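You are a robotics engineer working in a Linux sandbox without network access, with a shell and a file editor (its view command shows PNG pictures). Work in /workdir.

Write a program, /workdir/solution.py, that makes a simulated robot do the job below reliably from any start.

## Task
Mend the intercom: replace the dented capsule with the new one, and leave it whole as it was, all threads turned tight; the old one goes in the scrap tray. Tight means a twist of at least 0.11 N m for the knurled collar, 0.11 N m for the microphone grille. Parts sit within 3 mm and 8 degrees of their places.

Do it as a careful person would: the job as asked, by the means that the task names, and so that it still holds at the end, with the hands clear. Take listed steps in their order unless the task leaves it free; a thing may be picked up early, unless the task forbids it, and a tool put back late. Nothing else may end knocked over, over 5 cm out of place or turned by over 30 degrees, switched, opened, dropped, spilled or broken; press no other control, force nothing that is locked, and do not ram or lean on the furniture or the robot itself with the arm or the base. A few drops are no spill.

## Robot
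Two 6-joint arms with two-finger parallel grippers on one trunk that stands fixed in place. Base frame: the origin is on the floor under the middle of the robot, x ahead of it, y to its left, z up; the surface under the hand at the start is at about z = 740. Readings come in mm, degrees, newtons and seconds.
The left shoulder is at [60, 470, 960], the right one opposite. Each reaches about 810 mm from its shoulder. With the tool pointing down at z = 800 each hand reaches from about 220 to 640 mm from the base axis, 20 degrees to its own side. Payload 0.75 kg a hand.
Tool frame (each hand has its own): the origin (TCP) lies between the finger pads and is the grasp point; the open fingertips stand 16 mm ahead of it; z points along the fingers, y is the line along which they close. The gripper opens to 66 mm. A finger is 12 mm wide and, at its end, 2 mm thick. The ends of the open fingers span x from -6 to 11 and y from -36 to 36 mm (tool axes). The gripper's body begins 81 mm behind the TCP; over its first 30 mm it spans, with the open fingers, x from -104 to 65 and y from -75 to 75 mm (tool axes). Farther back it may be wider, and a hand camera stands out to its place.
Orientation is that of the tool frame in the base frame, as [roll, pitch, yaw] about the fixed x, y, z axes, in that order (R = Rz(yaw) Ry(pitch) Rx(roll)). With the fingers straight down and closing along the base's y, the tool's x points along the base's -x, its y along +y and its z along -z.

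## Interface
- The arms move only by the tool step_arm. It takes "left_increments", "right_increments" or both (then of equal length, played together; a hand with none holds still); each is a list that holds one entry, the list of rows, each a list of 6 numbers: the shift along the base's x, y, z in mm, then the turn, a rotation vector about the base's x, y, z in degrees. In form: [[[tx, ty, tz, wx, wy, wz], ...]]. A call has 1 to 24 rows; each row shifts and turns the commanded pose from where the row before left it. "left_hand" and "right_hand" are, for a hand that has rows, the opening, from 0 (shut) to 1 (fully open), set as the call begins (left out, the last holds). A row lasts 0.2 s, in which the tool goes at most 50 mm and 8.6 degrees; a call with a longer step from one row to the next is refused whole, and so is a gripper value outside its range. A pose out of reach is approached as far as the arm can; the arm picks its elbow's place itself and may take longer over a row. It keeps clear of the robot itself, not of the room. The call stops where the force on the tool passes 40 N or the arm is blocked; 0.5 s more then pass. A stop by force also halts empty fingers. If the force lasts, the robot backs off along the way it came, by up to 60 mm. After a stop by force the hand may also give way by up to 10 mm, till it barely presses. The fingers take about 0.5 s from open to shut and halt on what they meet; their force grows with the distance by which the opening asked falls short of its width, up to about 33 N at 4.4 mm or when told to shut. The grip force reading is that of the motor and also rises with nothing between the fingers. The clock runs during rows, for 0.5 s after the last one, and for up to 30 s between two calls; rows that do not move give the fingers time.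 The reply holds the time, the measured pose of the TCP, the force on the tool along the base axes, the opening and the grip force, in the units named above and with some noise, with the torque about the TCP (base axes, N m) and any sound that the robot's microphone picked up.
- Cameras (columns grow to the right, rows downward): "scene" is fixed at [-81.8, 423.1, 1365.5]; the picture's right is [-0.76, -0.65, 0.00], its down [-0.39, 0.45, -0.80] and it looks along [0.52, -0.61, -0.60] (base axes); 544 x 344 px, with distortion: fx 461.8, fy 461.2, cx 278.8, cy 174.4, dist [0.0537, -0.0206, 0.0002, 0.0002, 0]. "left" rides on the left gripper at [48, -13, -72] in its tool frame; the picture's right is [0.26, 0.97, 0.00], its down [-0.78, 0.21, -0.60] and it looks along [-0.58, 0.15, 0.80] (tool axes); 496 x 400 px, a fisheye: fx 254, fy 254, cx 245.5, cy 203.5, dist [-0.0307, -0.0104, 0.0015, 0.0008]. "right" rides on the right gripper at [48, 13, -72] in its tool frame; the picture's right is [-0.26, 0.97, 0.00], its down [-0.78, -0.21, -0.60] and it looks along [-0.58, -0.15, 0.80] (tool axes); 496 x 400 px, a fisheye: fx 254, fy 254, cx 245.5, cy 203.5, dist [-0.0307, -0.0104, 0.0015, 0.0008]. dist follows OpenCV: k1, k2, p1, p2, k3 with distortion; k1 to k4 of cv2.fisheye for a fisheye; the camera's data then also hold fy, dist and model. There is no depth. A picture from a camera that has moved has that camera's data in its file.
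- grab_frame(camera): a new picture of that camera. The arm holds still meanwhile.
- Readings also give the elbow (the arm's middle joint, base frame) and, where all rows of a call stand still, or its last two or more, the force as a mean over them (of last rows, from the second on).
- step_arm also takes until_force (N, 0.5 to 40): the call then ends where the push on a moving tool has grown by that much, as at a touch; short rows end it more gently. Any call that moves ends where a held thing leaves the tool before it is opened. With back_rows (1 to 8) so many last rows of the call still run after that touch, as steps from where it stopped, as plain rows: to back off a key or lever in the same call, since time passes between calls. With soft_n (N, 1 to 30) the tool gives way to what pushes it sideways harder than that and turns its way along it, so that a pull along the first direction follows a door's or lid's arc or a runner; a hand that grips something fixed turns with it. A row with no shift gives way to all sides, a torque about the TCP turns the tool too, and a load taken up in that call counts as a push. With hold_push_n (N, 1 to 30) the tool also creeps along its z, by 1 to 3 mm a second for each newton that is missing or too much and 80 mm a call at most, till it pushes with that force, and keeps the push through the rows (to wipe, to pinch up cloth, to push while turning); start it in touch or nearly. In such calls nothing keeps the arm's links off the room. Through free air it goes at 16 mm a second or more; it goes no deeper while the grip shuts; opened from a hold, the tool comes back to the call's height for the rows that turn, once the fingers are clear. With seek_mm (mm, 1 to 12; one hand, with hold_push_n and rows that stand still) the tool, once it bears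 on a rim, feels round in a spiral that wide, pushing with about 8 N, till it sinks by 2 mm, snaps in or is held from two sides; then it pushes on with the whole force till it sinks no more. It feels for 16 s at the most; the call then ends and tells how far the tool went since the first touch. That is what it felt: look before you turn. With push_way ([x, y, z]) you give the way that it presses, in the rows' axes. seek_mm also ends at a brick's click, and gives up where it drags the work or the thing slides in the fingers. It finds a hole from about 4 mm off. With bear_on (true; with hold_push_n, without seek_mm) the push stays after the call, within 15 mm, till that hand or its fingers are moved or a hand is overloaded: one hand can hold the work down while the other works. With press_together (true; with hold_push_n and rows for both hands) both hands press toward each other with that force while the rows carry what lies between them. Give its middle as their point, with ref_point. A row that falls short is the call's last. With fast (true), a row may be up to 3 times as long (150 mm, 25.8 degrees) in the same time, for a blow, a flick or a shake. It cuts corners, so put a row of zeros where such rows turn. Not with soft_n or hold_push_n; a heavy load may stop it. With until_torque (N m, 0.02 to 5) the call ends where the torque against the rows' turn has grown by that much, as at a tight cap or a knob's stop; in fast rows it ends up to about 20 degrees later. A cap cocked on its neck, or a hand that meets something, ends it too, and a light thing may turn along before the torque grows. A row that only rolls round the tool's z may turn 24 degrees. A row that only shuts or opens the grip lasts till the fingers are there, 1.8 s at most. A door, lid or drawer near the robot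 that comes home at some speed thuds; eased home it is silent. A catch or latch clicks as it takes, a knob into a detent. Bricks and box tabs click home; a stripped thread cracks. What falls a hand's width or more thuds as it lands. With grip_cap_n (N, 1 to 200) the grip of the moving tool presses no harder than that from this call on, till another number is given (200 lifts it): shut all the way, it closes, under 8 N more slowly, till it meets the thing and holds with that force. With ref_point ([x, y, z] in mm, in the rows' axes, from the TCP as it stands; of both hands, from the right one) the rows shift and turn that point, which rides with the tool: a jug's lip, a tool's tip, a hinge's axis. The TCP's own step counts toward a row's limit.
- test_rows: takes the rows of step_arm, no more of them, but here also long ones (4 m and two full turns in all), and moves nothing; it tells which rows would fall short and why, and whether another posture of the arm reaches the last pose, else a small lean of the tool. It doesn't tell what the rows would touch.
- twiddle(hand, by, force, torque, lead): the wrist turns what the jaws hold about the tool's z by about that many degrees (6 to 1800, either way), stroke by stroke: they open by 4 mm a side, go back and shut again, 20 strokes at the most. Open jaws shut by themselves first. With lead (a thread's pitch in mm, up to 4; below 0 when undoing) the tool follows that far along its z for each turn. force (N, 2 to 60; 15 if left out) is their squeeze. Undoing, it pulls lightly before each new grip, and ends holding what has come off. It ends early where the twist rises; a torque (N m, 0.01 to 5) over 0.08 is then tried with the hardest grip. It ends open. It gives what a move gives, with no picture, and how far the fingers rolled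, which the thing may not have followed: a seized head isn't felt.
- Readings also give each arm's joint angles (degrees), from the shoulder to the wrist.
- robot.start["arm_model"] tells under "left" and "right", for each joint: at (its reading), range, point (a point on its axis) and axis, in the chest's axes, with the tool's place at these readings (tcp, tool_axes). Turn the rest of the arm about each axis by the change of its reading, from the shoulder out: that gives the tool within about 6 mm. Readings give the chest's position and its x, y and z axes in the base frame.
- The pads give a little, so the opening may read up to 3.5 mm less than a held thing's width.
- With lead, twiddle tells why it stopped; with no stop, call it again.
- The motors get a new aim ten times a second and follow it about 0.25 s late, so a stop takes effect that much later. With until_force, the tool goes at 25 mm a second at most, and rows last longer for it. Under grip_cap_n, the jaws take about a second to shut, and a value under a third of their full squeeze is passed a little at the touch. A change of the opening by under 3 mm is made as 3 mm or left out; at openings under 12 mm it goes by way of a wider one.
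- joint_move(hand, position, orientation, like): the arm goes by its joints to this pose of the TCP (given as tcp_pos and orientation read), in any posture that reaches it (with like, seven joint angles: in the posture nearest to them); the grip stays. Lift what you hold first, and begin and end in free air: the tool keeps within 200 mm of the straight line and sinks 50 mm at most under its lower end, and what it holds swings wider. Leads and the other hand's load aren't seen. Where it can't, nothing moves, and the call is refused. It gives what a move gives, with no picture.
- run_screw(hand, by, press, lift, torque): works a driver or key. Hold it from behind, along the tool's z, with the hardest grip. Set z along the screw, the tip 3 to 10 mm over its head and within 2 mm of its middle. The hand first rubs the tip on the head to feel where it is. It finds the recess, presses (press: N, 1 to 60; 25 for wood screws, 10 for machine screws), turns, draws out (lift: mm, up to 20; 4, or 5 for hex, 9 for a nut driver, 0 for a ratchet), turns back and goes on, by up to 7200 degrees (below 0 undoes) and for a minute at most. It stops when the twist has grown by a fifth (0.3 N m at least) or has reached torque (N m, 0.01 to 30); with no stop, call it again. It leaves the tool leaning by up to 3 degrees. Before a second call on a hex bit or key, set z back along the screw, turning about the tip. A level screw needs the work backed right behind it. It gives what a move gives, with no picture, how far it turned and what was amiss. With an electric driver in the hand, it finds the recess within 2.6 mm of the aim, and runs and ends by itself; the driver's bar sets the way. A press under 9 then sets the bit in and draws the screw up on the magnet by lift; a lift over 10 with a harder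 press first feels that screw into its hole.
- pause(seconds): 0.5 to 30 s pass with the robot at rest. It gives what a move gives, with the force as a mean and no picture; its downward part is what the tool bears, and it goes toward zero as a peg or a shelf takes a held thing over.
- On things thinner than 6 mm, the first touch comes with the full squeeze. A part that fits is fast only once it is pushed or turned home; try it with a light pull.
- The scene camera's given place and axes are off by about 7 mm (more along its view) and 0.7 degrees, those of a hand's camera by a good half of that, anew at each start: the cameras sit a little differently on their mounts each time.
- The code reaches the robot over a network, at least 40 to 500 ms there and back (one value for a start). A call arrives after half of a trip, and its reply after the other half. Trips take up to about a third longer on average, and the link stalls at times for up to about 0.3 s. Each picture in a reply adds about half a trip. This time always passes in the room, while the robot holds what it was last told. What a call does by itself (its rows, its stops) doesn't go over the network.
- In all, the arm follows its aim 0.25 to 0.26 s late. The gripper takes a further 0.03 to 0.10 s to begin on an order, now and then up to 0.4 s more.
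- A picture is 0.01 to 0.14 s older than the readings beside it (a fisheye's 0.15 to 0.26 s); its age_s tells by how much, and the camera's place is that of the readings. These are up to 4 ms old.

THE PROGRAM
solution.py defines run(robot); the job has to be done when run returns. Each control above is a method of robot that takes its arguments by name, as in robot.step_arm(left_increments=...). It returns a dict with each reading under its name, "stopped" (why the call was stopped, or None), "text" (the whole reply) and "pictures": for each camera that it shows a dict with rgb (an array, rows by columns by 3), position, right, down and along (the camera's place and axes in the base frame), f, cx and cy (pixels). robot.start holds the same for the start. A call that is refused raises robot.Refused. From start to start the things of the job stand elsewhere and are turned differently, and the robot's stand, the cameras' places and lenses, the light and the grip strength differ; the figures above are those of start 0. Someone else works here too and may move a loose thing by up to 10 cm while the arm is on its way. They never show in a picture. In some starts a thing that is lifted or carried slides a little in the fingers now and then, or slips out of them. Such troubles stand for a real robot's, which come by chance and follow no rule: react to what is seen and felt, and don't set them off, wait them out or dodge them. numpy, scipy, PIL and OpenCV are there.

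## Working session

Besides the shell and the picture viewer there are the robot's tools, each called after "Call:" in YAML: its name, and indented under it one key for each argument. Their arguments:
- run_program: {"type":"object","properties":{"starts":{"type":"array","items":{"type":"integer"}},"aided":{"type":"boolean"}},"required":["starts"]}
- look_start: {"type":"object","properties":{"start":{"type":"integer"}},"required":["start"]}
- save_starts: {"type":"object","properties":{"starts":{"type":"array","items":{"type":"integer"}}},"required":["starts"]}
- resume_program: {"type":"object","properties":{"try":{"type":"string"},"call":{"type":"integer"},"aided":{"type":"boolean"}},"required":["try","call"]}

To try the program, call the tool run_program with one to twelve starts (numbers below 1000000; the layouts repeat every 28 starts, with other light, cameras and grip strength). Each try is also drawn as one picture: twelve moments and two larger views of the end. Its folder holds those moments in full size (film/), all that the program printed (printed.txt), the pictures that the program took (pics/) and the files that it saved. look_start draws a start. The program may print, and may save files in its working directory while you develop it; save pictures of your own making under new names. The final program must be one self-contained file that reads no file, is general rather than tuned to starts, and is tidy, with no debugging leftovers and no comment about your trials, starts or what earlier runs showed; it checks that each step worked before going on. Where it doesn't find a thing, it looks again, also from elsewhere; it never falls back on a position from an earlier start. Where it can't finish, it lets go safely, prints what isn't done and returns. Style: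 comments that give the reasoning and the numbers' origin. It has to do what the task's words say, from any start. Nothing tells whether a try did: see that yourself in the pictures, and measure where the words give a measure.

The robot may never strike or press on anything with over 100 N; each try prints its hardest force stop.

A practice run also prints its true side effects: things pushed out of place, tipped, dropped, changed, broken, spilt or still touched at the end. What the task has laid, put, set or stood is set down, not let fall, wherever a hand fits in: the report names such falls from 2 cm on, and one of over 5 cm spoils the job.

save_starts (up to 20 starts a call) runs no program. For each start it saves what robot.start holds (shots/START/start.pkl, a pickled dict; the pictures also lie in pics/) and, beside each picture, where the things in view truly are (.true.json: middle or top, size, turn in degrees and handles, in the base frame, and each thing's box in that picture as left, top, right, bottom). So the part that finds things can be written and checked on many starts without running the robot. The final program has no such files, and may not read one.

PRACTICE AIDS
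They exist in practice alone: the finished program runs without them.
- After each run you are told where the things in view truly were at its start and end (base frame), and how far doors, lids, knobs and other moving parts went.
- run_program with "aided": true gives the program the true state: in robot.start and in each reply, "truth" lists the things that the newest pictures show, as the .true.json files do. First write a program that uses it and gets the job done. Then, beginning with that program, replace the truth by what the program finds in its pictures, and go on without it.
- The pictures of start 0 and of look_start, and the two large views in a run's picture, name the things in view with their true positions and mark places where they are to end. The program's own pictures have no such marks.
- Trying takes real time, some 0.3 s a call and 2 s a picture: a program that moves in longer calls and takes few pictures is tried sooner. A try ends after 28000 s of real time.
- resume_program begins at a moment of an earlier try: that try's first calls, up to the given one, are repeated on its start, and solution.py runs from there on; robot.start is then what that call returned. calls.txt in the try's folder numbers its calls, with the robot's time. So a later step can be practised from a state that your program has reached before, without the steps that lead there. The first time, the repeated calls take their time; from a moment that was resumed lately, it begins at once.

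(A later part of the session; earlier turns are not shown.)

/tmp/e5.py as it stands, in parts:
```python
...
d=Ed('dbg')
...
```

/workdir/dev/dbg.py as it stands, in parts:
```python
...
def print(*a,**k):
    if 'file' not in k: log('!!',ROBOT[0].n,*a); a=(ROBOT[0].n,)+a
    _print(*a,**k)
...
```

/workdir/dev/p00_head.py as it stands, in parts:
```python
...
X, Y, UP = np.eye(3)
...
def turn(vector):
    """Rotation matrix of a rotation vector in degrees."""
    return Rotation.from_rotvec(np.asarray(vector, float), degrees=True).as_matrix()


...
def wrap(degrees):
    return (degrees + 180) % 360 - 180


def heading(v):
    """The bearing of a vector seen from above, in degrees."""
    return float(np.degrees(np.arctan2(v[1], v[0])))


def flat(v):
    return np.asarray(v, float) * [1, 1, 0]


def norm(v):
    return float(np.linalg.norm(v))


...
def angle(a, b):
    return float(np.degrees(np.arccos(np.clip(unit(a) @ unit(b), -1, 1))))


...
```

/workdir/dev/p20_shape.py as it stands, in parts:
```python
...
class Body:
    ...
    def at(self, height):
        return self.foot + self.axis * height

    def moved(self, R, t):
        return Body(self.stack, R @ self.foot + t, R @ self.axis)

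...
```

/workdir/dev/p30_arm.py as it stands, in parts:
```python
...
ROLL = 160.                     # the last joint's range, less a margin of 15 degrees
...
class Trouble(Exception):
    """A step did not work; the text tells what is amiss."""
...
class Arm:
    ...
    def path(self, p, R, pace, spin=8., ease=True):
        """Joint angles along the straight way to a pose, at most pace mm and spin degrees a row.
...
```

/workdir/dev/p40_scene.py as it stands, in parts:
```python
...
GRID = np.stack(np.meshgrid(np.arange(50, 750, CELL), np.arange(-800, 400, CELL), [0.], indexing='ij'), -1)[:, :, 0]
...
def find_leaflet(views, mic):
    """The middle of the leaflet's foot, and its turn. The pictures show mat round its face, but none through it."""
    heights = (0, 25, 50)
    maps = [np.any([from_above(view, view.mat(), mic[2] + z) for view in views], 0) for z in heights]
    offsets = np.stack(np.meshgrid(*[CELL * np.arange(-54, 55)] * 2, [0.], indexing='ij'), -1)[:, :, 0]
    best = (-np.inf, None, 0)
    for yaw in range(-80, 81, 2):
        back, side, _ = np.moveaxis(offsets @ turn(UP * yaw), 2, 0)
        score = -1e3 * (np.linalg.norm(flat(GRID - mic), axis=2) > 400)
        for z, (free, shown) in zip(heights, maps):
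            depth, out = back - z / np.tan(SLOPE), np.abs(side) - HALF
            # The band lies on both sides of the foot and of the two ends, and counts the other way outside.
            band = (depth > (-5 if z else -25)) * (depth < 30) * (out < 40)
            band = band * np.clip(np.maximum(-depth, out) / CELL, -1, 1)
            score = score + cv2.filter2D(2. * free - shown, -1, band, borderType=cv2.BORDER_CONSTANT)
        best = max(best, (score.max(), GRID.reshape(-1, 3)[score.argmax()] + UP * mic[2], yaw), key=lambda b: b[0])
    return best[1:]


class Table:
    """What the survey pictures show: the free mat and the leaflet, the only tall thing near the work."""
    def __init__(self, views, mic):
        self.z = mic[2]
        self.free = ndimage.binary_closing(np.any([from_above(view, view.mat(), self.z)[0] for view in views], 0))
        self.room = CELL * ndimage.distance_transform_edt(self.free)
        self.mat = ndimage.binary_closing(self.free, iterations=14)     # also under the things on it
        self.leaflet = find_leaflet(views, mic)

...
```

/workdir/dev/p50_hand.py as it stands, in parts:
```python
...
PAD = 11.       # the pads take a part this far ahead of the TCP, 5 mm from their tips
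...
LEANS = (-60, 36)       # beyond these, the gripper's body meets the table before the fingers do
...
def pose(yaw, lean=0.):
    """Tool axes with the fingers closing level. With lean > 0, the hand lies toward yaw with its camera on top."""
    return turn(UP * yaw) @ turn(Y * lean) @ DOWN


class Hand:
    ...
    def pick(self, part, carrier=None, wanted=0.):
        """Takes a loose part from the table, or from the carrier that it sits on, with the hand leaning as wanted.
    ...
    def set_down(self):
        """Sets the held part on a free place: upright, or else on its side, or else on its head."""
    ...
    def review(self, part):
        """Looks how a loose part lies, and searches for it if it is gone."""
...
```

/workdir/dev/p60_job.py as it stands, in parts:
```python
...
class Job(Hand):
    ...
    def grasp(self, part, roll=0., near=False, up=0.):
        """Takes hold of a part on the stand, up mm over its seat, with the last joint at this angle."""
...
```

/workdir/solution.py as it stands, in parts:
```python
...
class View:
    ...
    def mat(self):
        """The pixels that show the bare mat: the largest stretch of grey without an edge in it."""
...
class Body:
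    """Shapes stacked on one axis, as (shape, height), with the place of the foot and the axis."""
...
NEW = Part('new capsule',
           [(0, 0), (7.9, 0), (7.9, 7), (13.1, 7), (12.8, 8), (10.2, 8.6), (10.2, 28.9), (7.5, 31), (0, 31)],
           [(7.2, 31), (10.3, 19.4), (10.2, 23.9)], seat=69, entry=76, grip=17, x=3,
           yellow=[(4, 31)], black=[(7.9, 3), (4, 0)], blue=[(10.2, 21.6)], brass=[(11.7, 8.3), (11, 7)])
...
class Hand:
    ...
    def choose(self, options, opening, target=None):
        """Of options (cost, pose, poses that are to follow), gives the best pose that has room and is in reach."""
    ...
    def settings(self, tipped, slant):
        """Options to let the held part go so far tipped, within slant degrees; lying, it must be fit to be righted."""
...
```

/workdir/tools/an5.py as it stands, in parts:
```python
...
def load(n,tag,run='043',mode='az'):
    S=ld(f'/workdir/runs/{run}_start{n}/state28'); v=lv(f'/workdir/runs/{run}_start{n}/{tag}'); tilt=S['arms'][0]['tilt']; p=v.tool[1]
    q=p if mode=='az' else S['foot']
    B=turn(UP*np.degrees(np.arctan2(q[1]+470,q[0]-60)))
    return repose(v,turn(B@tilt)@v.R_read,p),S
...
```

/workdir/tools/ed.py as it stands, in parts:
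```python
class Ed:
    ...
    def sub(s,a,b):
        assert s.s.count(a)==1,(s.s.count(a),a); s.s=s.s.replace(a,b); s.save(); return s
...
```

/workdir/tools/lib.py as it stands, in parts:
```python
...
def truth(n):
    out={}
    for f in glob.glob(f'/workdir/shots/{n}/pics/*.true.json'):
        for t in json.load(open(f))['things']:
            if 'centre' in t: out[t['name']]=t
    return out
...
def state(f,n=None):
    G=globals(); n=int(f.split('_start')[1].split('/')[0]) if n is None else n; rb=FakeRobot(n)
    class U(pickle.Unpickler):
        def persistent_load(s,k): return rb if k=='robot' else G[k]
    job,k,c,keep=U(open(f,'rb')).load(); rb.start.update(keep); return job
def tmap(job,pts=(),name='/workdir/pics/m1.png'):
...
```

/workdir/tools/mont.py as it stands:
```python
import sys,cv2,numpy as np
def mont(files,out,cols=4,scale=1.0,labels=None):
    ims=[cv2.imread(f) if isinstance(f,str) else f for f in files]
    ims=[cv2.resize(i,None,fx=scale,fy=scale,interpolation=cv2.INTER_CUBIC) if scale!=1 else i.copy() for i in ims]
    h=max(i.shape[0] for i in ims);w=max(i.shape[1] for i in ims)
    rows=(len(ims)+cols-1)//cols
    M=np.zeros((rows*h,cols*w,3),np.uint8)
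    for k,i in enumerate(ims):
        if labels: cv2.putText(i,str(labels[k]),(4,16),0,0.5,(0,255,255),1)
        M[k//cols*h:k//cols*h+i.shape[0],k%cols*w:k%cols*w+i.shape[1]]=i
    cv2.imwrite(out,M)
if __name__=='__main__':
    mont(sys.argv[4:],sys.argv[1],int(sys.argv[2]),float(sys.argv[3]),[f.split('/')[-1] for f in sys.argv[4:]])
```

```bash
cd /workdir; cat tools/lib.py tools/lg.sh tools/ed.py tools/mk.py tools/sm.py
```

```text
import sys,pickle,glob,json,os; sys.path.insert(0,'/workdir/tools')
from mont import mont
import numpy as np
def source(upto='p99'):
    s=''.join(open(f).read() for f in sorted(glob.glob('/workdir/dev/p[0-9][0-9]_*.py')) if os.path.basename(f)<upto+'z')
    if '@@FINGERS@@' in s: s=s.replace('@@FINGERS@@',str(np.round(pickle.load(open('/workdir/tools/fing.pkl','rb'))[0],2).tolist()))
    return s
exec(compile(source(),'solution','exec'))
np.set_printoptions(precision=2,suppress=True,linewidth=160)
def rpy(o): return Rotation.from_euler('xyz',o,degrees=True).as_matrix()
def ld(f): return pickle.load(open(f if f.endswith('.pkl') else f+'.pkl','rb'))
def mount_of(start,h):
    m=Mount(h); d=ld(f'/workdir/shots/{start}/start'); m.calibrate(d['pictures'][h]); return m
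def view_of(f,m,h='right'):
    d=ld(f); return m.view(d['pictures'][h],d[h+'_gripper_width'],rpy(d[h+'_orientation']),np.array(d[h+'_tcp_pos'])),d
def overlay(view,bodies,s=3,half=70,centre=None,gamma=.7,others=(),dots=True):
    bodies=bodies if isinstance(bodies,(list,tuple)) else [bodies]
    im=(255*(view.rgb[:,:,::-1]/255.)**gamma).astype('uint8'); im[view.hidden]=im[view.hidden]*.6+np.array([60,0,0])
    U=[b.outline(view,[o for o in list(bodies)+list(others) if o is not b],4)[1] for b in bodies]
    A=np.concatenate(U) if U else np.zeros((0,2))
    c=np.round(centre if centre is not None else (A.min(0)+A.max(0))/2 if len(A) else (248,200)).astype(int)
    im=cv2.copyMakeBorder(im,300,300,300,300,0)[c[1]-half+300:c[1]+half+300,c[0]-half+300:c[0]+half+300]
    im=cv2.resize(im,None,fx=s,fy=s,interpolation=cv2.INTER_CUBIC)
    if dots:
      for u,col in zip(U,[(0,255,0),(255,0,255),(255,255,0)]*3):
        for p in u: cv2.circle(im,tuple(np.round(((p-c+half+.5)*s-.5)*8).astype(int)),5,col,-1,cv2.LINE_AA,3)
    return im
def lv(f):
    d=pickle.load(open(f if f.endswith('.view') else f+'.view','rb')); v=View.__new__(View); v.__dict__.update(d)
    v.rgb=v.rgb.astype(np.float32); v.smooth=cv2.GaussianBlur(v.rgb,(0,0),0.6); v.maps={}
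    if 'grey' not in d:
        n=int(f.split('_start')[1].split('/')[0])
        if n not in GREY: GREY[n]=mount_of(n,'right').grey
        v.grey=GREY[n]
    log=np.log(v.smooth+6); v.tint=(np.dstack([log[...,0]-log[...,1],log[...,2]-log[...,1],log.mean(2)])-v.grey).astype(np.float32)
    return v
GREY={}
class FakeRobot:
    def __init__(s,n): s.start=ld(f'/workdir/shots/{n}/start')
def truth(n):
    out={}
    for f in glob.glob(f'/workdir/shots/{n}/pics/*.true.json'):
        for t in json.load(open(f))['things']:
            if 'centre' in t: out[t['name']]=t
    return out
def crops(run,start,tags,half=80,s=2,cols=6,dz=25):
    ims=[]
    for t in tags:
        v=lv(f'/workdir/runs/{run}_start{start}/{t}'); v.hidden[:]=False
        ims.append(overlay(v,[],s,half,centre=v.project(v.tool[1]+v.tool[0][:,2]*dz),gamma=.6))
    mont(ims,'/workdir/pics/m1.png',cols,labels=list(tags))
def state(f,n=None):
    G=globals(); n=int(f.split('_start')[1].split('/')[0]) if n is None else n; rb=FakeRobot(n)
    class U(pickle.Unpickler):
        def persistent_load(s,k): return rb if k=='robot' else G[k]
    job,k,c,keep=U(open(f,'rb')).load(); rb.start.update(keep); return job
def tmap(job,pts=(),name='/workdir/pics/m1.png'):
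    T=job.table; im=np.zeros(GRID.shape[:2]+(3,),np.uint8)
    for v in job.views:
        for c in range(3):
            a,sh=from_above(v,v.rgb[...,2-c],T.z); im[...,c]=np.where(sh,np.maximum(a,im[...,c]),im[...,c])
    im=(255*(im/255.)**.6).astype('uint8'); im[T.free]=im[T.free]*.6+[0,70,0]
    lf=T.off_leaflet(GRID+UP*T.z)<0; im[lf]=im[lf]*.6+[0,0,100]
    for p in pts: i=np.round((p-GRID[0,0])[:2]/CELL).astype(int); im[i[0],i[1]]=(255,255,0)
    return cv2.resize(im[::-1,::-1],None,fx=3,fy=3,interpolation=cv2.INTER_NEAREST)
#!/bin/bash
# lg.sh RUN START [from-step] [to-step]
awk -v a=${3:-0} -v b=${4:-99} '/^== /{k=$2} (k>=a&&k<=b)||k=="end"' /workdir/runs/$1_start$2/log.txt | sed -E 's/\[ +/[/g; s/ +\]/]/g; s/  +/ /g; s/\. /.0 /g' | cut -c1-${W:-170}
class Ed:
    def __init__(s,name):
        import glob; s.f=glob.glob(f'/workdir/dev/{name}*.py')[0]; s.s=open(s.f).read()
    def sub(s,a,b):
        assert s.s.count(a)==1,(s.s.count(a),a); s.s=s.s.replace(a,b); s.save(); return s
    def between(s,a,b,new):
        i=s.s.index(a); j=s.s.index(b,i) if b else len(s.s); s.s=s.s[:i]+new+s.s[j:]; s.save(); return s
    def save(s): open(s.f,'w').write(s.s)
import sys,glob,re
s=''.join(open(f).read() for f in sorted(glob.glob('/workdir/dev/p[0-9][0-9]_*.py')))
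if not sys.argv[1:]: s=re.sub(r'(?m)^ *self\.note = .*\n','',s).rstrip()+'\n'
for f in sys.argv[1:]: s+='\n'+open('/workdir/dev/'+f+'.py').read()
compile(s,'s','exec'); open('/workdir/solution.py','w').write(s)
import sys,glob,re,os,pickle,numpy as np
for d in sorted(glob.glob(f'/workdir/runs/{sys.argv[1]}_start*'),key=lambda d:int(d.split('start')[1])):
    L=open(d+'/log.txt').read(); n=int(d.split('start')[1]); out=[]
    def T(line):
        return {m[0].strip():(np.array([float(x) for x in m[1:4]]),float(m[4]),m[5]) for m in re.findall(r'\[(.{7}) (-?\d+) (-?\d+) (-?\d+) y(-?\d+) t(\w+)\]',line)}
    heads=[l for l in L.split('\n') if l.startswith('== ')]; e=T(heads[-1]) if 'end' in heads[-1] else {}
    if 'dented' in e and 'scrap t' in e:
        a=np.radians(e['scrap t'][1]); v=e['dented'][0]-e['scrap t'][0]; out.append(f"tray {v[0]*np.cos(a)+v[1]*np.sin(a):.0f},{-v[0]*np.sin(a)+v[1]*np.cos(a):.0f} z{e['dented'][0][2]:.0f}")
    out.append('lift '+' '.join(f'{float(a)-float(b):.0f}' for a,b in re.findall(r'lift \[ *(\S+) +(\S+?) *\]',L)))
    sh=[' '.join(('~' if k[1]=='t' else '')+f'{float(v):.0f}' for k,v in re.findall(r'(short|stirred) (-?[\d.]+)\n',b+'\n')) for b in L.split('\n== ')]; out.append('short '+'|'.join(s for s in sh if s))
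    out.append('sit '+' '.join(f"{m[0][0]}{float(m[1]):.0f}/{m[2][1:]}" for m in re.findall(r'sit (\w+)[\w ]* \[.* (\S+?) *\] \S+ (\S+)',L)))
    out.append('tw '+' '.join(f"{m[0]}:{m[1].split()[-1]}" for m in re.findall(r'twist (\d+) (.*)',L)))
    out.append('snap '+' '.join(re.findall(r'heard: snap\n.*push -(\d+)',L)))
    print(n,'; '.join(out))
    for l in L.split('\n'):
        if (l.startswith('!!') and ' done ' not in l) or ('>>' in l and not re.search('heard: (pop|snap)$',l)): print('     ',l.strip()[:130])
```

```bash
cd /workdir; W=900 tools/lg.sh 074 121 11 12 | tail -12; W=600 tools/lg.sh 074 121 9 9 | grep -E "twist|shut|let go|!!"; grep -h "twist [0-9]" runs/074_start*/log.txt | awk '{n=NF; printf "%s:", $2; for(i=n-7;i<=n;i++) printf " %s",$i; print ""}'
```

```text
 File "solution.py", line 1960, in attempt
 return step()
 File "solution.py", line 1812, in screw_on
 self.tighten(part)
 ~~~~~~~~~~~~^^^^^^
 File "solution.py", line 2021, in g
 r=f(s,*a,**k); after(s,r,*a,**k); return r
 File "solution.py", line 1803, in tighten
 raise Trouble(f'the {part.name} does not get tight')
<run_path>.Trouble: the grille does not get tight
 ['4', '0', '2', '-6', '-3', '-2', '0', '-2', '0', '1', '3', '0', '0', '2', '0', '1', '3', '1', '1', '4', '2', '-4', '0', '6', '-2', '0', '6', '3', '0', '1', '3', '4', '5', '5', '-3', '-2', '1', '-3', '-2', '0', '-1', '-2', '4', '1', '3', '4', '4', '2', '5', '15', '13*', '-4', '22', '20*', '16', '16*', '20', '19*', '-2', '-4', '-6', '-3', '-8', '-4', '-3', '-7', '-3', '-2', '-3', '-4', '-5', '-2', '-1', '2', '-1', '-5', '6', '-1', '4', '0', '5', '-5', '0', '1', '-2', '2', '3', '3', '-5', '-3', '-5', '-4', '6', '-2', '6', '-1', '2', '-3', '-8', '5', '-6', '0', '-5', '-2', '0', '-3', '-4', '6', '0', '2', '0', '-2', '4', '7', '10']
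!! 1781 FAILED 11 put on the grille Trouble('the grille does not get tight')
 428 shut knurle [-0.5 0.0 23.] w 34.6 p [348.9 -260.6 763.4] q [-4.7 35.8 35.]
 469 let go knurle [382.2 -128.0 810.1] [-0.0 -0.]
 491 shut knurle [-0.0 0.0 24.] w 34.6 p [381.8 -128.3 832.1] q [-2.1 58.8 -156.9]
 516 let go knurle [381.8 -128.4 805.1] [0.7 0.5]
 532 shut knurle [0.6 0.0 23.7] w 34.7 p [382.3 -128.0 832.] q [-2.3 59.1 -157.4]
 557 let go knurle [382.0 -127.7 804.9] [0.9 0.4]
 566 shut knurle [-0.2 0.0 22.5] w 34.8 p [380.9 -128.5 830.2] q [-2.2 58.8 -157.3]
 597 let go knurle [380.7 -126.6 806.4] [0.7 0.4]
 twist 55 1 0 5 4 2 -4 2 5 0 -2 0 4 -2 -4 -2 -1 4 4 1 5 7 1 5 -5 3 5 5 3 3 1 3 -2 1 4 2 0 2 2 7 0 0 1 4 4 5 3 8 17 17* 21 19* 19 18* 40 41*
52: 4 7 1 8 16 17* 25 25*
53: 3 0 15 13* 14 18* 22 22*
54: -1 7 17 19* 21 19* 24 26*
56: 15 14* 19 20* 16 20* 51 48*
52: 4 6 7 11 17 20* 35 34*
52: -1 6 -1 5 17 22* 22 24*
55: 17 17* 21 19* 19 18* 40 41*
56: 14 14* 23 23* 22 21* 39 38*
56: 12 11* 23 19* 12 10* 74 71*
56: 16 18* 18 21* 20 20* 41 38*
53: 0 3 12 15* 19 19* 35 31*
57: 19 18* 18 16* 19 20* 40 36*
51: -1 2 -2 2 19 20* 49 49*
1*:awk: cmd. line:1: (FILENAME=- FNR=14) fatal: attempt to access field -5
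```

```bash
cd /workdir; python3 - <<'E'
import sys; sys.path.insert(0,'tools')
from ed import Ed
e=Ed('p60')
e.sub("""        arm, running, firm = self.arm, [], 0
        for stroke in range(8):
            self.grasp(part, -ROLL, stroke > 0)
""","""        arm, running, firm = self.arm, [], 0
        for stroke in range(10):
            # Pads on the corners of its facets slip onto the flats and sink; they are then best where they are.
            self.grasp(part, arm.q[5] if stroke and arm.q[5] < ROLL - 60 else -ROLL, stroke > 0)
""")
E
grep -n "leaflet" tools/t1[0-9].py | head; tail -3 runs/074_start135/log.txt | cut -c1-300; grep "== end" runs/074_start116/log.txt; ls shots | tr '\n' ' '; python3 - <<'E'
import sys; sys.path.insert(0,'/workdir/tools')
from lib import *
for k,v in truth(23).items(): print(k,v)
E
```

```text
tools/t12.py:2:job=state(glob.glob('/workdir/runs/065_start18/step22_*.pkl')[0]); print({p.name:b.middle.round() for p,b in job.loose.items()},job.foot,job.table.leaflet)
<run_path>.Trouble: there is no room for the hand
 []
!! 130 FAILED 2 bring the microphone within reach Trouble('there is no room for the hand')
== end 879 1261.7 [interco 386 -209 778 y-108 t0] [new cap 386 -209 825 y-37 t0] [microph 386 -209 831 y-21 t0] [dented  414 5 759 y-87 t0] [scrap t 415 5 751 y-117 t0] [interco 621 -125 873 y-85 t0] [t-shirt 548 305 751 y0 tNone] [capsule 402 -359 748 y-99 t0]
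0 1 10 11 12 13 14 15 16 17 18 19 2 20 21 22 23 24 25 26 27 28 29 3 30 31 32 33 34 35 36 37 38 39 4 5 6 7 8 9 intercom microphone {'name': 'intercom microphone', 'centre': [460.0, -42.0, 778.0], 'size': [112.0, 112.0, 76.0], 'yaw': -112.0, 'tilt': 0, 'foot_top_z': [740.0, 816.0], 'box': [85, 101, 150, 147]}
new capsule {'name': 'new capsule', 'centre': [435.0, -236.0, 763.0], 'size': [26.0, 26.0, 31.0], 'yaw': -37.0, 'tilt': 0, 'foot_top_z': [748.0, 779.0], 'box': [19, 114, 36, 135]}
microphone grille {'name': 'microphone grille', 'centre': [460.0, -42.0, 831.0], 'size': [48.0, 48.0, 57.0], 'yaw': -112.0, 'tilt': 0, 'foot_top_z': [802.0, 859.0], 'box': [86, 141, 105, 149]}
scrap tray {'name': 'scrap tray', 'centre': [472.0, 158.0, 751.0], 'size': [120.0, 90.0, 22.0], 'yaw': -107.0, 'tilt': 0, 'foot_top_z': [740.0, 762.0], 'box': [189, 125, 282, 202]}
capsule board {'name': 'capsule board', 'centre': [419.0, -265.0, 748.0], 'size': [90.0, 90.0, 16.0], 'yaw': -78.0, 'tilt': 0, 'foot_top_z': [740.0, 756.0], 'box': [-2, 76, 55, 144]}
intercom leaflet {'name': 'intercom leaflet', 'centre': [663.0, -25.0, 873.0], 'size': [420.0, 193.0, 265.0], 'yaw': -92.0, 'tilt': 0, 'foot_top_z': [740.0, 1005.0], 'box': [30, 194, 241, 377]}
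```

```bash
cd /workdir; cat > tools/t19.py <<'E'
import sys; sys.path.insert(0,'/workdir/tools')
from lib import *
import time
def cases():
    out={}
    for f in sorted(glob.glob('/workdir/runs/0[67]*_start*/step1_*.pkl')):
        n=int(f.split('_start')[1].split('/')[0])
        if int(f.split('runs/')[1][:3])>=66: out[n]=f
    return out
def true_leaflet(n):
    t=truth(n%28)['intercom leaflet']; yaw=wrap(t['yaw']+90); c=np.array(t['centre'])
    return c-turn(UP*yaw)@X*t['size'][1]/2,yaw
if __name__=='__main__':
  for n,f in sorted(cases().items()):
    try: job=state(f,n%28)
    except Exception as e: print(n,'x',e); continue
    p,yaw=true_leaflet(n); t=time.time(); q,y=find_leaflet(job.views,job.foot); d=(q-p)@turn(UP*yaw); d0=(job.table.leaflet[0]-p)@turn(UP*yaw)
    m=(job.foot-p)@turn(UP*yaw)
    print(n,n%28,f'old {d0[0]:.0f} {d0[1]:.0f} {job.table.leaflet[1]-yaw:.0f} | new {d[0]:.0f} {d[1]:.0f} {y-yaw:.0f} | yaw {yaw:.0f} mic {m[0]:.0f} {m[1]:.0f}',end='\n',flush=True)
E
python3 tools/t19.py 2>&1 | paste - - | cut -c1-170
```

```text
15 15 old -0 -5 -1 | new -0 -5 -1 | yaw -5 mic -218 -19	18 18 old -1 -8 -3 | new -1 -8 -3 | yaw 1 mic -217 -11
20 20 old -2 7 -1 | new -2 7 -1 | yaw -1 mic -163 30	21 21 old -2 -10 1 | new -2 -10 1 | yaw 3 mic -144 -66
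22 22 old -3 -22 2 | new -3 -22 2 | yaw 6 mic -246 14	24 24 old -5 -5 1 | new -5 0 1 | yaw 3 mic -177 80
25 25 old -4 -5 0 | new -4 -5 0 | yaw 6 mic -142 -21	27 27 old 1 -13 0 | new 1 -13 0 | yaw 6 mic -181 -101
28 0 old -6 -13 0 | new -6 -13 0 | yaw -2 mic -195 -6	29 1 old -8 -14 1 | new -8 -14 1 | yaw -13 mic -184 -149
32 4 old -0 -7 -1 | new -0 -7 -1 | yaw 5 mic -139 -66	33 5 old -10 -15 3 | new -10 -15 3 | yaw -1 mic -192 90
34 6 old -2 -14 1 | new -2 -14 1 | yaw -9 mic -172 -97	37 9 old -4 -5 1 | new -4 -5 1 | yaw -5 mic -189 63
40 12 old 1 -9 -1 | new 1 -9 -1 | yaw -49 mic -227 -92	41 13 old 5 -11 0 | new 5 -11 0 | yaw -6 mic -234 -78
42 14 old -6 1 1 | new -6 1 3 | yaw -9 mic -145 -69	43 15 old -5 -6 -1 | new -5 -6 -1 | yaw -5 mic -218 -19
44 16 old -16 -7 4 | new -16 -7 4 | yaw -10 mic -263 -33	45 17 old -9 -45 2 | new -9 -45 2 | yaw -10 mic -133 -82
46 18 old -6 -13 1 | new -6 -13 1 | yaw 1 mic -216 -11	47 19 old -5 -5 -1 | new -5 -5 -1 | yaw -9 mic -243 -10
48 20 old -2 2 -1 | new -2 2 -1 | yaw -1 mic -163 29	49 21 old -2 -10 1 | new -2 -10 1 | yaw 3 mic -144 -67
50 22 old -12 -11 0 | new -12 -11 0 | yaw 6 mic -246 14	51 23 old -6 -14 0 | new -6 -14 0 | yaw -2 mic -107 -21
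52 24 old -5 -10 1 | new -5 -10 1 | yaw 3 mic -177 79	53 25 old 1 -10 0 | new 1 -10 0 | yaw 6 mic -142 -22
54 26 old -4 -8 2 | new -4 -8 2 | yaw -6 mic -177 67	55 27 old -4 -13 0 | new -4 -13 0 | yaw 6 mic -181 -101
56 0 old -6 -13 0 | new -6 -13 0 | yaw -2 mic -194 -6	61 5 old -11 5 -1 | new -11 5 -1 | yaw -1 mic -192 89
62 6 old -7 -14 3 | new -7 -14 3 | yaw -9 mic -171 -97	67 11 old -6 -5 1 | new -6 -5 1 | yaw 1 mic -254 -11
69 13 old 1 -16 2 | new 1 -16 2 | yaw -6 mic -234 -78	71 15 old -5 -6 -1 | new -5 -6 -1 | yaw -5 mic -218 -19
78 22 old -8 -16 2 | new -8 -16 2 | yaw 6 mic -246 15	79 23 old -6 -9 0 | new -6 -9 0 | yaw -2 mic -107 -21
85 1 old -8 -14 1 | new -8 -14 1 | yaw -13 mic -183 -149	86 2 old -0 -11 -1 | new -0 -11 -1 | yaw 11 mic -190 74
87 3 old -5 -5 -2 | new -5 -5 -2 | yaw 4 mic -169 47	88 4 old -0 -7 -1 | new -0 -7 -1 | yaw 5 mic -140 -67
91 7 old -2 -2 1 | new -2 -2 1 | yaw -5 mic -234 -108	92 8 old 2 -17 3 | new 2 -17 3 | yaw -11 mic -206 -262
94 10 old -2 -9 1 | new -2 -9 1 | yaw 9 mic -137 -13	98 14 old -5 -4 1 | new -5 -4 1 | yaw -9 mic -144 -68
100 16 old -10 -11 4 | new -10 -11 4 | yaw -10 mic -263 -33	101 17 old -6 -65 2 | new -6 -65 2 | yaw -10 mic -132 -82
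102 18 old -6 -8 1 | new -6 -8 1 | yaw 1 mic -217 -10	105 21 old -2 -10 1 | new -2 -10 1 | yaw 3 mic -144 -66
116 4 old -1 -12 -1 | new -1 -12 -1 | yaw 5 mic -140 -66	117 5 old -5 -5 3 | new -5 -5 3 | yaw -1 mic -192 90
118 6 old -2 -9 1 | new -2 -9 1 | yaw -9 mic -171 -97	121 9 old -9 -10 1 | new -9 -10 1 | yaw -5 mic -189 62
124 12 old 5 -5 -1 | new 5 -5 -1 | yaw -49 mic -226 -92	125 13 old 6 -16 2 | new 6 -16 0 | yaw -6 mic -234 -78
127 15 old -5 -6 -1 | new -5 -6 -1 | yaw -5 mic -218 -19	131 19 old -6 0 -1 | new -6 0 -1 | yaw -9 mic -244 -9
132 20 old -1 -3 -1 | new -1 -3 -1 | yaw -1 mic -163 31	135 23 old -16 -149 54 | new -16 -149 54 | yaw -2 mic -107 -21
136 24 old -5 0 1 | new -5 0 1 | yaw 3 mic -176 80	138 26 old -4 -13 2 | new -4 -13 2 | yaw -6 mic -177 66
```

```bash
cd /workdir; cat > tools/t20.py <<'E'
import sys; sys.path.insert(0,'/workdir/tools')
from t19 import *
C=cases(); ims=[]
for n in map(int,sys.argv[1:]):
    job=state(C[n],n%28); job.table=Table(job.views,job.foot); p,yaw=true_leaflet(n); E=turn(UP*yaw)
    ims.append(tmap(job,[p+s*E[:,1] for s in range(-210,211,10)]+[job.foot]))
mont(ims,'/workdir/pics/m1.png',2,labels=sys.argv[1:])
E
python3 tools/t20.py 135 79 101 117
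```

```text
(no output)
```

View /workdir/pics/m1.png

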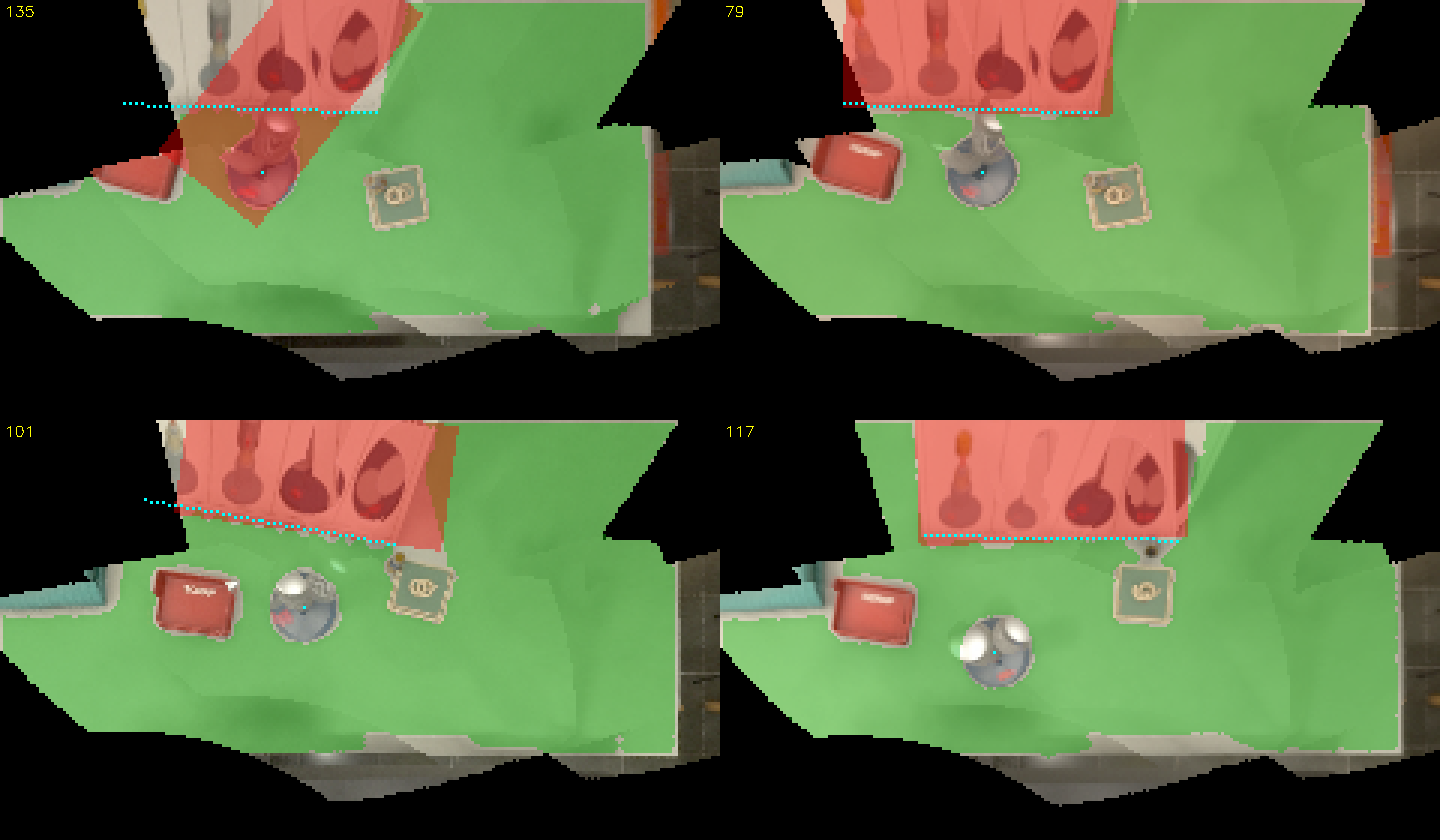

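```bash
cd /workdir; python3 - <<'E'
import sys; sys.path.insert(0,'tools')
from ed import Ed
e=Ed('p40')
e.sub("""        score = -1e3 * (np.linalg.norm(flat(GRID - mic), axis=2) > 400)
""","""        # It faces the microphone, so its foot runs behind the stand, whose radius is 56 mm.
        score = -1e3 * ((np.linalg.norm(flat(GRID - mic), axis=2) > 400) | ((GRID - mic) @ turn(UP * yaw) @ X < 70))
""")
e.sub("""        self.mat = ndimage.binary_closing(self.free, iterations=14)     # also under the things on it
""","""        hull = cv2.convexHull(np.argwhere(self.free)[:, ::-1].astype(np.int32))
        self.mat = cv2.fillConvexPoly(np.zeros(self.free.shape, np.uint8), hull, 1) > 0     # also under the things on it
""")
E
python3 tools/t19.py 2>&1 | awk '{ if ($4!=$9 || $5!=$10 || $6!=$11) print }' | cut -c1-170; grep -n "table.mat\|\.mat\b" dev/p*.py
```

```text
24 24 old -5 -5 1 | new -5 0 1 | yaw 3 mic -177 80
42 14 old -6 1 1 | new -6 1 3 | yaw -9 mic -145 -69
125 13 old 6 -16 2 | new 6 -16 0 | yaw -6 mic -234 -78
135 23 old -16 -149 54 | new -6 -19 4 | yaw -2 mic -107 -21
dev/p10_view.py:72:                like = (1 - 0.7 * self.mat()) * np.exp(-0.5 * (np.hypot(u, v) / 0.12) ** 2)
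dev/p40_scene.py:59:    maps = [np.any([from_above(view, view.mat(), mic[2] + z) for view in views], 0) for z in heights]
dev/p40_scene.py:81:        self.free = ndimage.binary_closing(np.any([from_above(view, view.mat(), self.z)[0] for view in views], 0))
dev/p40_scene.py:84:        self.mat = cv2.fillConvexPoly(np.zeros(self.free.shape, np.uint8), hull, 1) > 0     # also under the things on it
dev/p50_hand.py:206:            return (self.table.at(self.table.mat, p) and self.table.off_leaflet(p) > -5
```

```bash
cd /workdir; W=170 tools/lg.sh 074 131 1 1 | grep -vE " see | feel | held " | head -70; ls runs/074_start131/*.pkl | head -3
```

```text
== 1 find the new capsule call 28 t 48 [interco 325 -155 778 y-40 t0]
 39 inspect new ca [482.9 -286.9 751.7] -> [484.2 -287.8 749.8] tilt 98 gap -4 0.88 [new cap 483 -286 752 y176 t98]
 39 located new capsule [484.2 -287.8 749.8] [-82.3 52.7] 0.88 [new cap 483 -286 752 y176 t98]
 choose of 54 cost 100+0 [483.4 -289.1 760.6] yaw -123 lean 0 side 0
 60 shut new ca [-14.9 0.0 7.6] w 23.1 p [477.7 -288.1 758.5] q [3.1 49.8 140.5]
 choose of 374 cost 2+0 [396.9 -484.0 761.2] yaw 27 lean 1 side 0
 102 let go new ca [406.1 -477.4 752.7] [45.1 -86.6]
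 111 inspect new ca [392.5 -484.5 753.9] -> [394.1 -484.5 748.1] tilt 98 gap -6 0.56 [new cap 393 -485 752 y31 t98]
 choose of 54 cost 100+0 [395.5 -484.0 758.8] yaw 20 lean 0 side 0
 130 shut new ca [-18.3 -0.0 7.2] w 18.5 p [390.8 -486.3 758.6] q [4.0 33.1 -29.5]
 choose of 374 cost 2+0 [392.8 -486.2 762.4] yaw 27 lean 1 side 0
 173 let go new ca [409.1 -477.1 752.6] [45.5 -86.7]
 182 inspect new ca [395.5 -484.2 753.9] -> [396.4 -488.0 749.7] tilt 98 gap -4 0.56 [new cap 396 -486 752 y90 t98]
 choose of 54 cost 100+0 [397.8 -487.3 760.5] yaw 26 lean 0 side 0
 201 shut new ca [-15.1 0.0 8.] w 23.1 p [398.6 -486.8 758.4] q [4.6 33.6 -36.7]
 choose of 374 cost 2+0 [396.2 -484.4 761.2] yaw 27 lean 1 side 0
 241 let go new ca [406.9 -476.2 753.4] [46.2 -86.3]
 250 inspect new ca [393.4 -483.5 753.9] -> [393.0 -482.0 749.2] tilt 98 gap -5 0.57 [new cap 393 -482 752 y90 t98]
 choose of 54 cost 100+0 [394.4 -481.3 760.] yaw 26 lean 0 side 0
 270 shut new ca [-15.1 0.0 8.1] w 23.1 p [396.2 -484.1 758.2] q [4.7 32.9 -36.]
 choose of 374 cost 2+0 [396.4 -484.3 761.6] yaw 27 lean 1 side 0
 310 let go new ca [412.4 -476.7 752.9] [46.0 -87.]
 319 inspect new ca [398.9 -483.8 754.] -> [398.9 -481.9 749.1] tilt 98 gap -5 0.60 [new cap 398 -482 752 y88 t98]
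 choose of 54 cost 57+0 [391.1 -486.8 757.2] yaw -157 lean 27 side -10
 348 shut new ca [17.3 0.0 14.7] w 24.3 p [399.7 -490.4 762.7] q [74.1 28.5 68.8]
 choose of 374 cost 0+0 [430.7 -515.7 762.7] yaw -7 lean 23 side 0
 375 let go new ca [399.7 -511.0 753.9] [12.1 96.9]
 384 inspect new ca [414.9 -512.9 753.9] -> [415.3 -515.8 750.4] tilt 98 gap -4 0.89 [new cap 413 -515 752 y-121 t98]
 choose of 54 cost 0+0 [425.7 -516.6 757.3] yaw -4 lean 36 side 0
 412 shut new ca [15.1 -0.0 19.5] w 24.1 p [421.9 -511.8 759.8] q [-0.5 84.7 -4.6]
 choose of 1496 cost 24+0 [391.7 -490.1 764.8] yaw 57 lean -53 side 0
 433 let go new ca [395.1 -486.9 745.6] [-5.7 3.3]
 439 inspect new ca [396.0 -485.4 758.3] -> [387.0 -480.9 751.8] tilt 1 gap -6 0.76 [new cap 385 -480 755 y44 t0]
!! 439 Trying again, since the new capsule does not stay upright.
 452 inspect new ca [387.0 -480.9 751.8] -> [386.4 -481.2 753.2] tilt 0 gap -4 0.81 [new cap 385 -480 755 y44 t0]
== end 1243 1682.5 [interco 323 -154 778 y-39 t0] [new cap 323 -154 824 y96 t0] [microph 323 -154 831 y-3 t0] [dented 436 53 756 y-26 t98] [scrap t 443 76 751 y-72 t0] [t
!! 1243 done 1243 1682
runs/074_start131/step0_0.pkl
runs/074_start131/step10_944.pkl
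runs/074_start131/step11_994.pkl
```

```bash
cd /workdir; python3 - <<'E'
import sys; sys.path.insert(0,'tools')
from ed import Ed
e=Ed('p50')
e.sub("""                    if tipped:
                        laid = self.held.moved(R, poses[0][0])
                        R = pose(heading(laid.axis) if abs(tipped) < 180 else yaw, LEANS[1])
                        poses.append((laid.at(part.grip) - R @ [part.x, 0, PAD], R))
""","""                    laid = self.held.moved(R, poses[0][0])
                    for slew in (-12, 12) if tipped else ():        # it slews by up to 10 degrees as it is let go
                        R = pose(slew + (heading(laid.axis) if abs(tipped) < 180 else yaw), LEANS[1])
                        poses.append((laid.at(part.grip) - R @ [part.x, 0, PAD], R))
""")
e.sub("""        for _ in range(6):
            if not self.held:
                if angle(self.loose[part].axis, UP) < 30:
                    return
                self.pick(part)
            self.set_down()
            self.review(part)
        raise Trouble(f'the {part.name} does not stay upright')
""","""        for regrips_left in (3, 2, 1, 0):
            if not self.held and angle(self.loose[part].axis, UP) < 30:
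                return
            if not regrips_left:
                raise Trouble(f'the {part.name} does not stay upright')
            if not self.held:
                self.pick(part)
            self.set_down()
            self.review(part)
""")
E
W=150 tools/lg.sh 074 127 | grep -B7 -A3 "^!! .*Trying" | cut -c1-160 | head -70
```

```text
 308 shut dented+shock [4.4 -0.0 32.8] w 18.5 p [350.2 -85.6 841.8] q [-4.1 63.0 4.9]
 309 push 4 False [351.1 -85.4 842.5] F [-2.7 -2.9 -11.4]
 317 push 4 False [352.4 -85.8 843.8] F [0.4 0.1 -13.1]
 325 push 7 False [351.4 -86.3 846.] F [-1.1 -1.8 -14.5]
 333 push 7 False [353.3 -86.3 848.7] F [2.3 2.6 -14.2]
 341 push 7 False [352.0 -85.4 851.9] F [1.1 1.6 -14.9]
 352 lift [3.1 12.4] 0.60
!! 353 Trying again, since the dented capsule does not come out.
 356 let go dented+shock [347.6 -92.5 813.1] [-1.6 1.2]
 362 see mic [345.5 -96.6 739.7] d [-0.0 1.0 0.1] tilt [-0.0 0.5] 0.72 0.65
 362 sit knurled collar [-0.1 0.0 -3.7] 0.23 0.06
--
 choose of 308 cost 2+0 [442.5 -347.3 772.] yaw 48 lean 0 side 0
 411 held dented+shock [3.7 0.0 32.3] -0.1 w 18.5 <[0.0 0.2 -0.] -0 0.73 0.72> <[-0.5 0.1 0.2] -2 0.83 0.77> [dented 438 -354 777 y-47 t2]
 417 feel True 779.6->773.2 of 764.0 -0.9/3 -1.2/1 -2.0/2 -0.6/4 0.7/9 lat [-2.2 -0.9]
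 420 let go dented+shock [438.0 -350.9 741.] [-0.1 0.3]
== 7 put on the new capsule call 420 t 792 [interco 345 -99 778 y-41 t0]
 choose of 84 cost 0+0 [386.7 -420.0 764.7] yaw 9 lean 0 side 0
 426 see new ca [403.9 -407.5 740.4] d [20.2 12.9 3.7] tilt [0.0 -0.] 0.07 0.00
!! 426 Trying again, since the new capsule is not where it was.
 434 see mic [346.4 -97.7 740.] d [-0.5 0.7 0.4] tilt [0.1 0.3] 0.74 0.57
 434 sit dented capsule [-0.2 -0.1 2.5] 0.29 0.26
 434 see mic [346.4 -97.7 740.1] d [0.6 0.2 0.1] tilt [-0.1 0.7] 0.75 0.74
--
 1100 shut dented [7.6 -0.0 32.3] w 18.7 p [446.2 -346.6 772.8] q [-29.3 26.9 63.]
 1102 held dented [10.3 -0.0 30.] 11.7 w 18.7 <[2.7 -0.1 -2.3] 12 0.64 0.75> <[4.3 -0.1 -2.1] 19 0.75 0.80> [dented 444 -351 790 y-46 t1]
 choose of 1400 cost 16+0 [397.5 43.7 771.4] yaw 57 lean -10 side 0
 1107 held dented [8.8 -0.0 32.] 11.7 w 18.5 <[-1.5 -0.3 2.] 12 0.66 0.70> <[-1.6 -0.2 1.6] 11 0.75 0.75> [dented 394 34 780 y25 t6]
 1118 feel True 787.2->771.4 of 759.1 1.3/0 -1.6/0 -5.4/1 -5.8/1 -4.5/1 -5.0/1 -3.8/1 -3.2/2 -2.5/6 lat [-1.9 -2.8]
 1121 let go dented [393.9 38.0 738.4] [-2.0 1.3]
 >> 1124 step_arm right hand out of reach, approached as far as the arm can: row 4 (row 4: the arm is stretched; short by 6.0 mm and 0.0 degrees)
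!! 1125 Trying again, since the arm was stopped on its way.
 1132 see mic [345.8 -97.6 739.7] d [-0.9 0.9 -0.3] tilt [0.1 0.] 0.90 0.87
 1138 inspect dented [394.2 38.5 755.2] -> [396.1 30.9 749.9] tilt 1 gap -5 0.92 [dented 393 31 755 y25 t0]
 1155 see mic [352.9 -93.7 735.6] d [5.2 2.4 -4.1] tilt [0.9 -1.] 0.85 0.84
```

```bash
cd /workdir; python3 tools/mk.py; python3 tools/tidy.py; python3 tools/mk.py dbg go; mkdir -p /tmp/w; cd /tmp/w; cat > smoke.py <<'E'
import runpy,pickle
class R:
    class Refused(Exception): pass
    start=pickle.load(open('/workdir/shots/0/start.pkl','rb'))
    def __getattr__(s,k):
        def f(**a): raise SystemExit('first call '+k)
        return f
runpy.run_path('/workdir/solution.py')['run'](R())
E
python3 smoke.py; cd /workdir; python3 - <<'E'
import sys; sys.path.insert(0,'/workdir/tools')
from lib import *
import time
job=state(glob.glob('/workdir/runs/074_start131/step2_*.pkl')[0],19)
job.table=Table(job.views,job.foot); print(job.table.mat.mean(), job.table.at(job.table.mat,np.array([400.,-300,0])))
job.held=Body(NEW,np.array([-15,0,8.]),np.array([0.99,0,0.14])); del job.loose[NEW]
job.arm.robot.test_rows=lambda **k:{'text':''}
t=time.time(); o=job.settings(98,20); o2=job.settings(-98,20); print(len(o),len(o2),time.time()-t)
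for oo in (o,o2):
  try:
    p,R=job.choose(oo,NEW.opening); print(p,heading(R[:,1])-90,time.time()-t)
  except Trouble as e: print(e)
E
```

```text
1986 lines; over 120: 1 over 125: []
0.6834821428571428 True
0 374 0.0352778434753418
there is no room for the hand
[ 395.06 -590.35  764.1 ] -79.71884420662093 0.48590803146362305first call joint_move
```

```bash
cd /workdir; awk 'length>120 {print FILENAME": "FNR": "length}' dev/p??_*.py; python3 - <<'E'
import sys; sys.path.insert(0,'tools')
from ed import Ed
e=Ed('p40')
e.sub("hull, 1) > 0     # also under the things on it","hull, 1) > 0     # also under the things")
E
awk 'length>120 {print FILENAME": "FNR": "length}' dev/p??_*.py; python3 tools/mk.py dbg go
```

```text
dev/p40_scene.py: 84: 121
```

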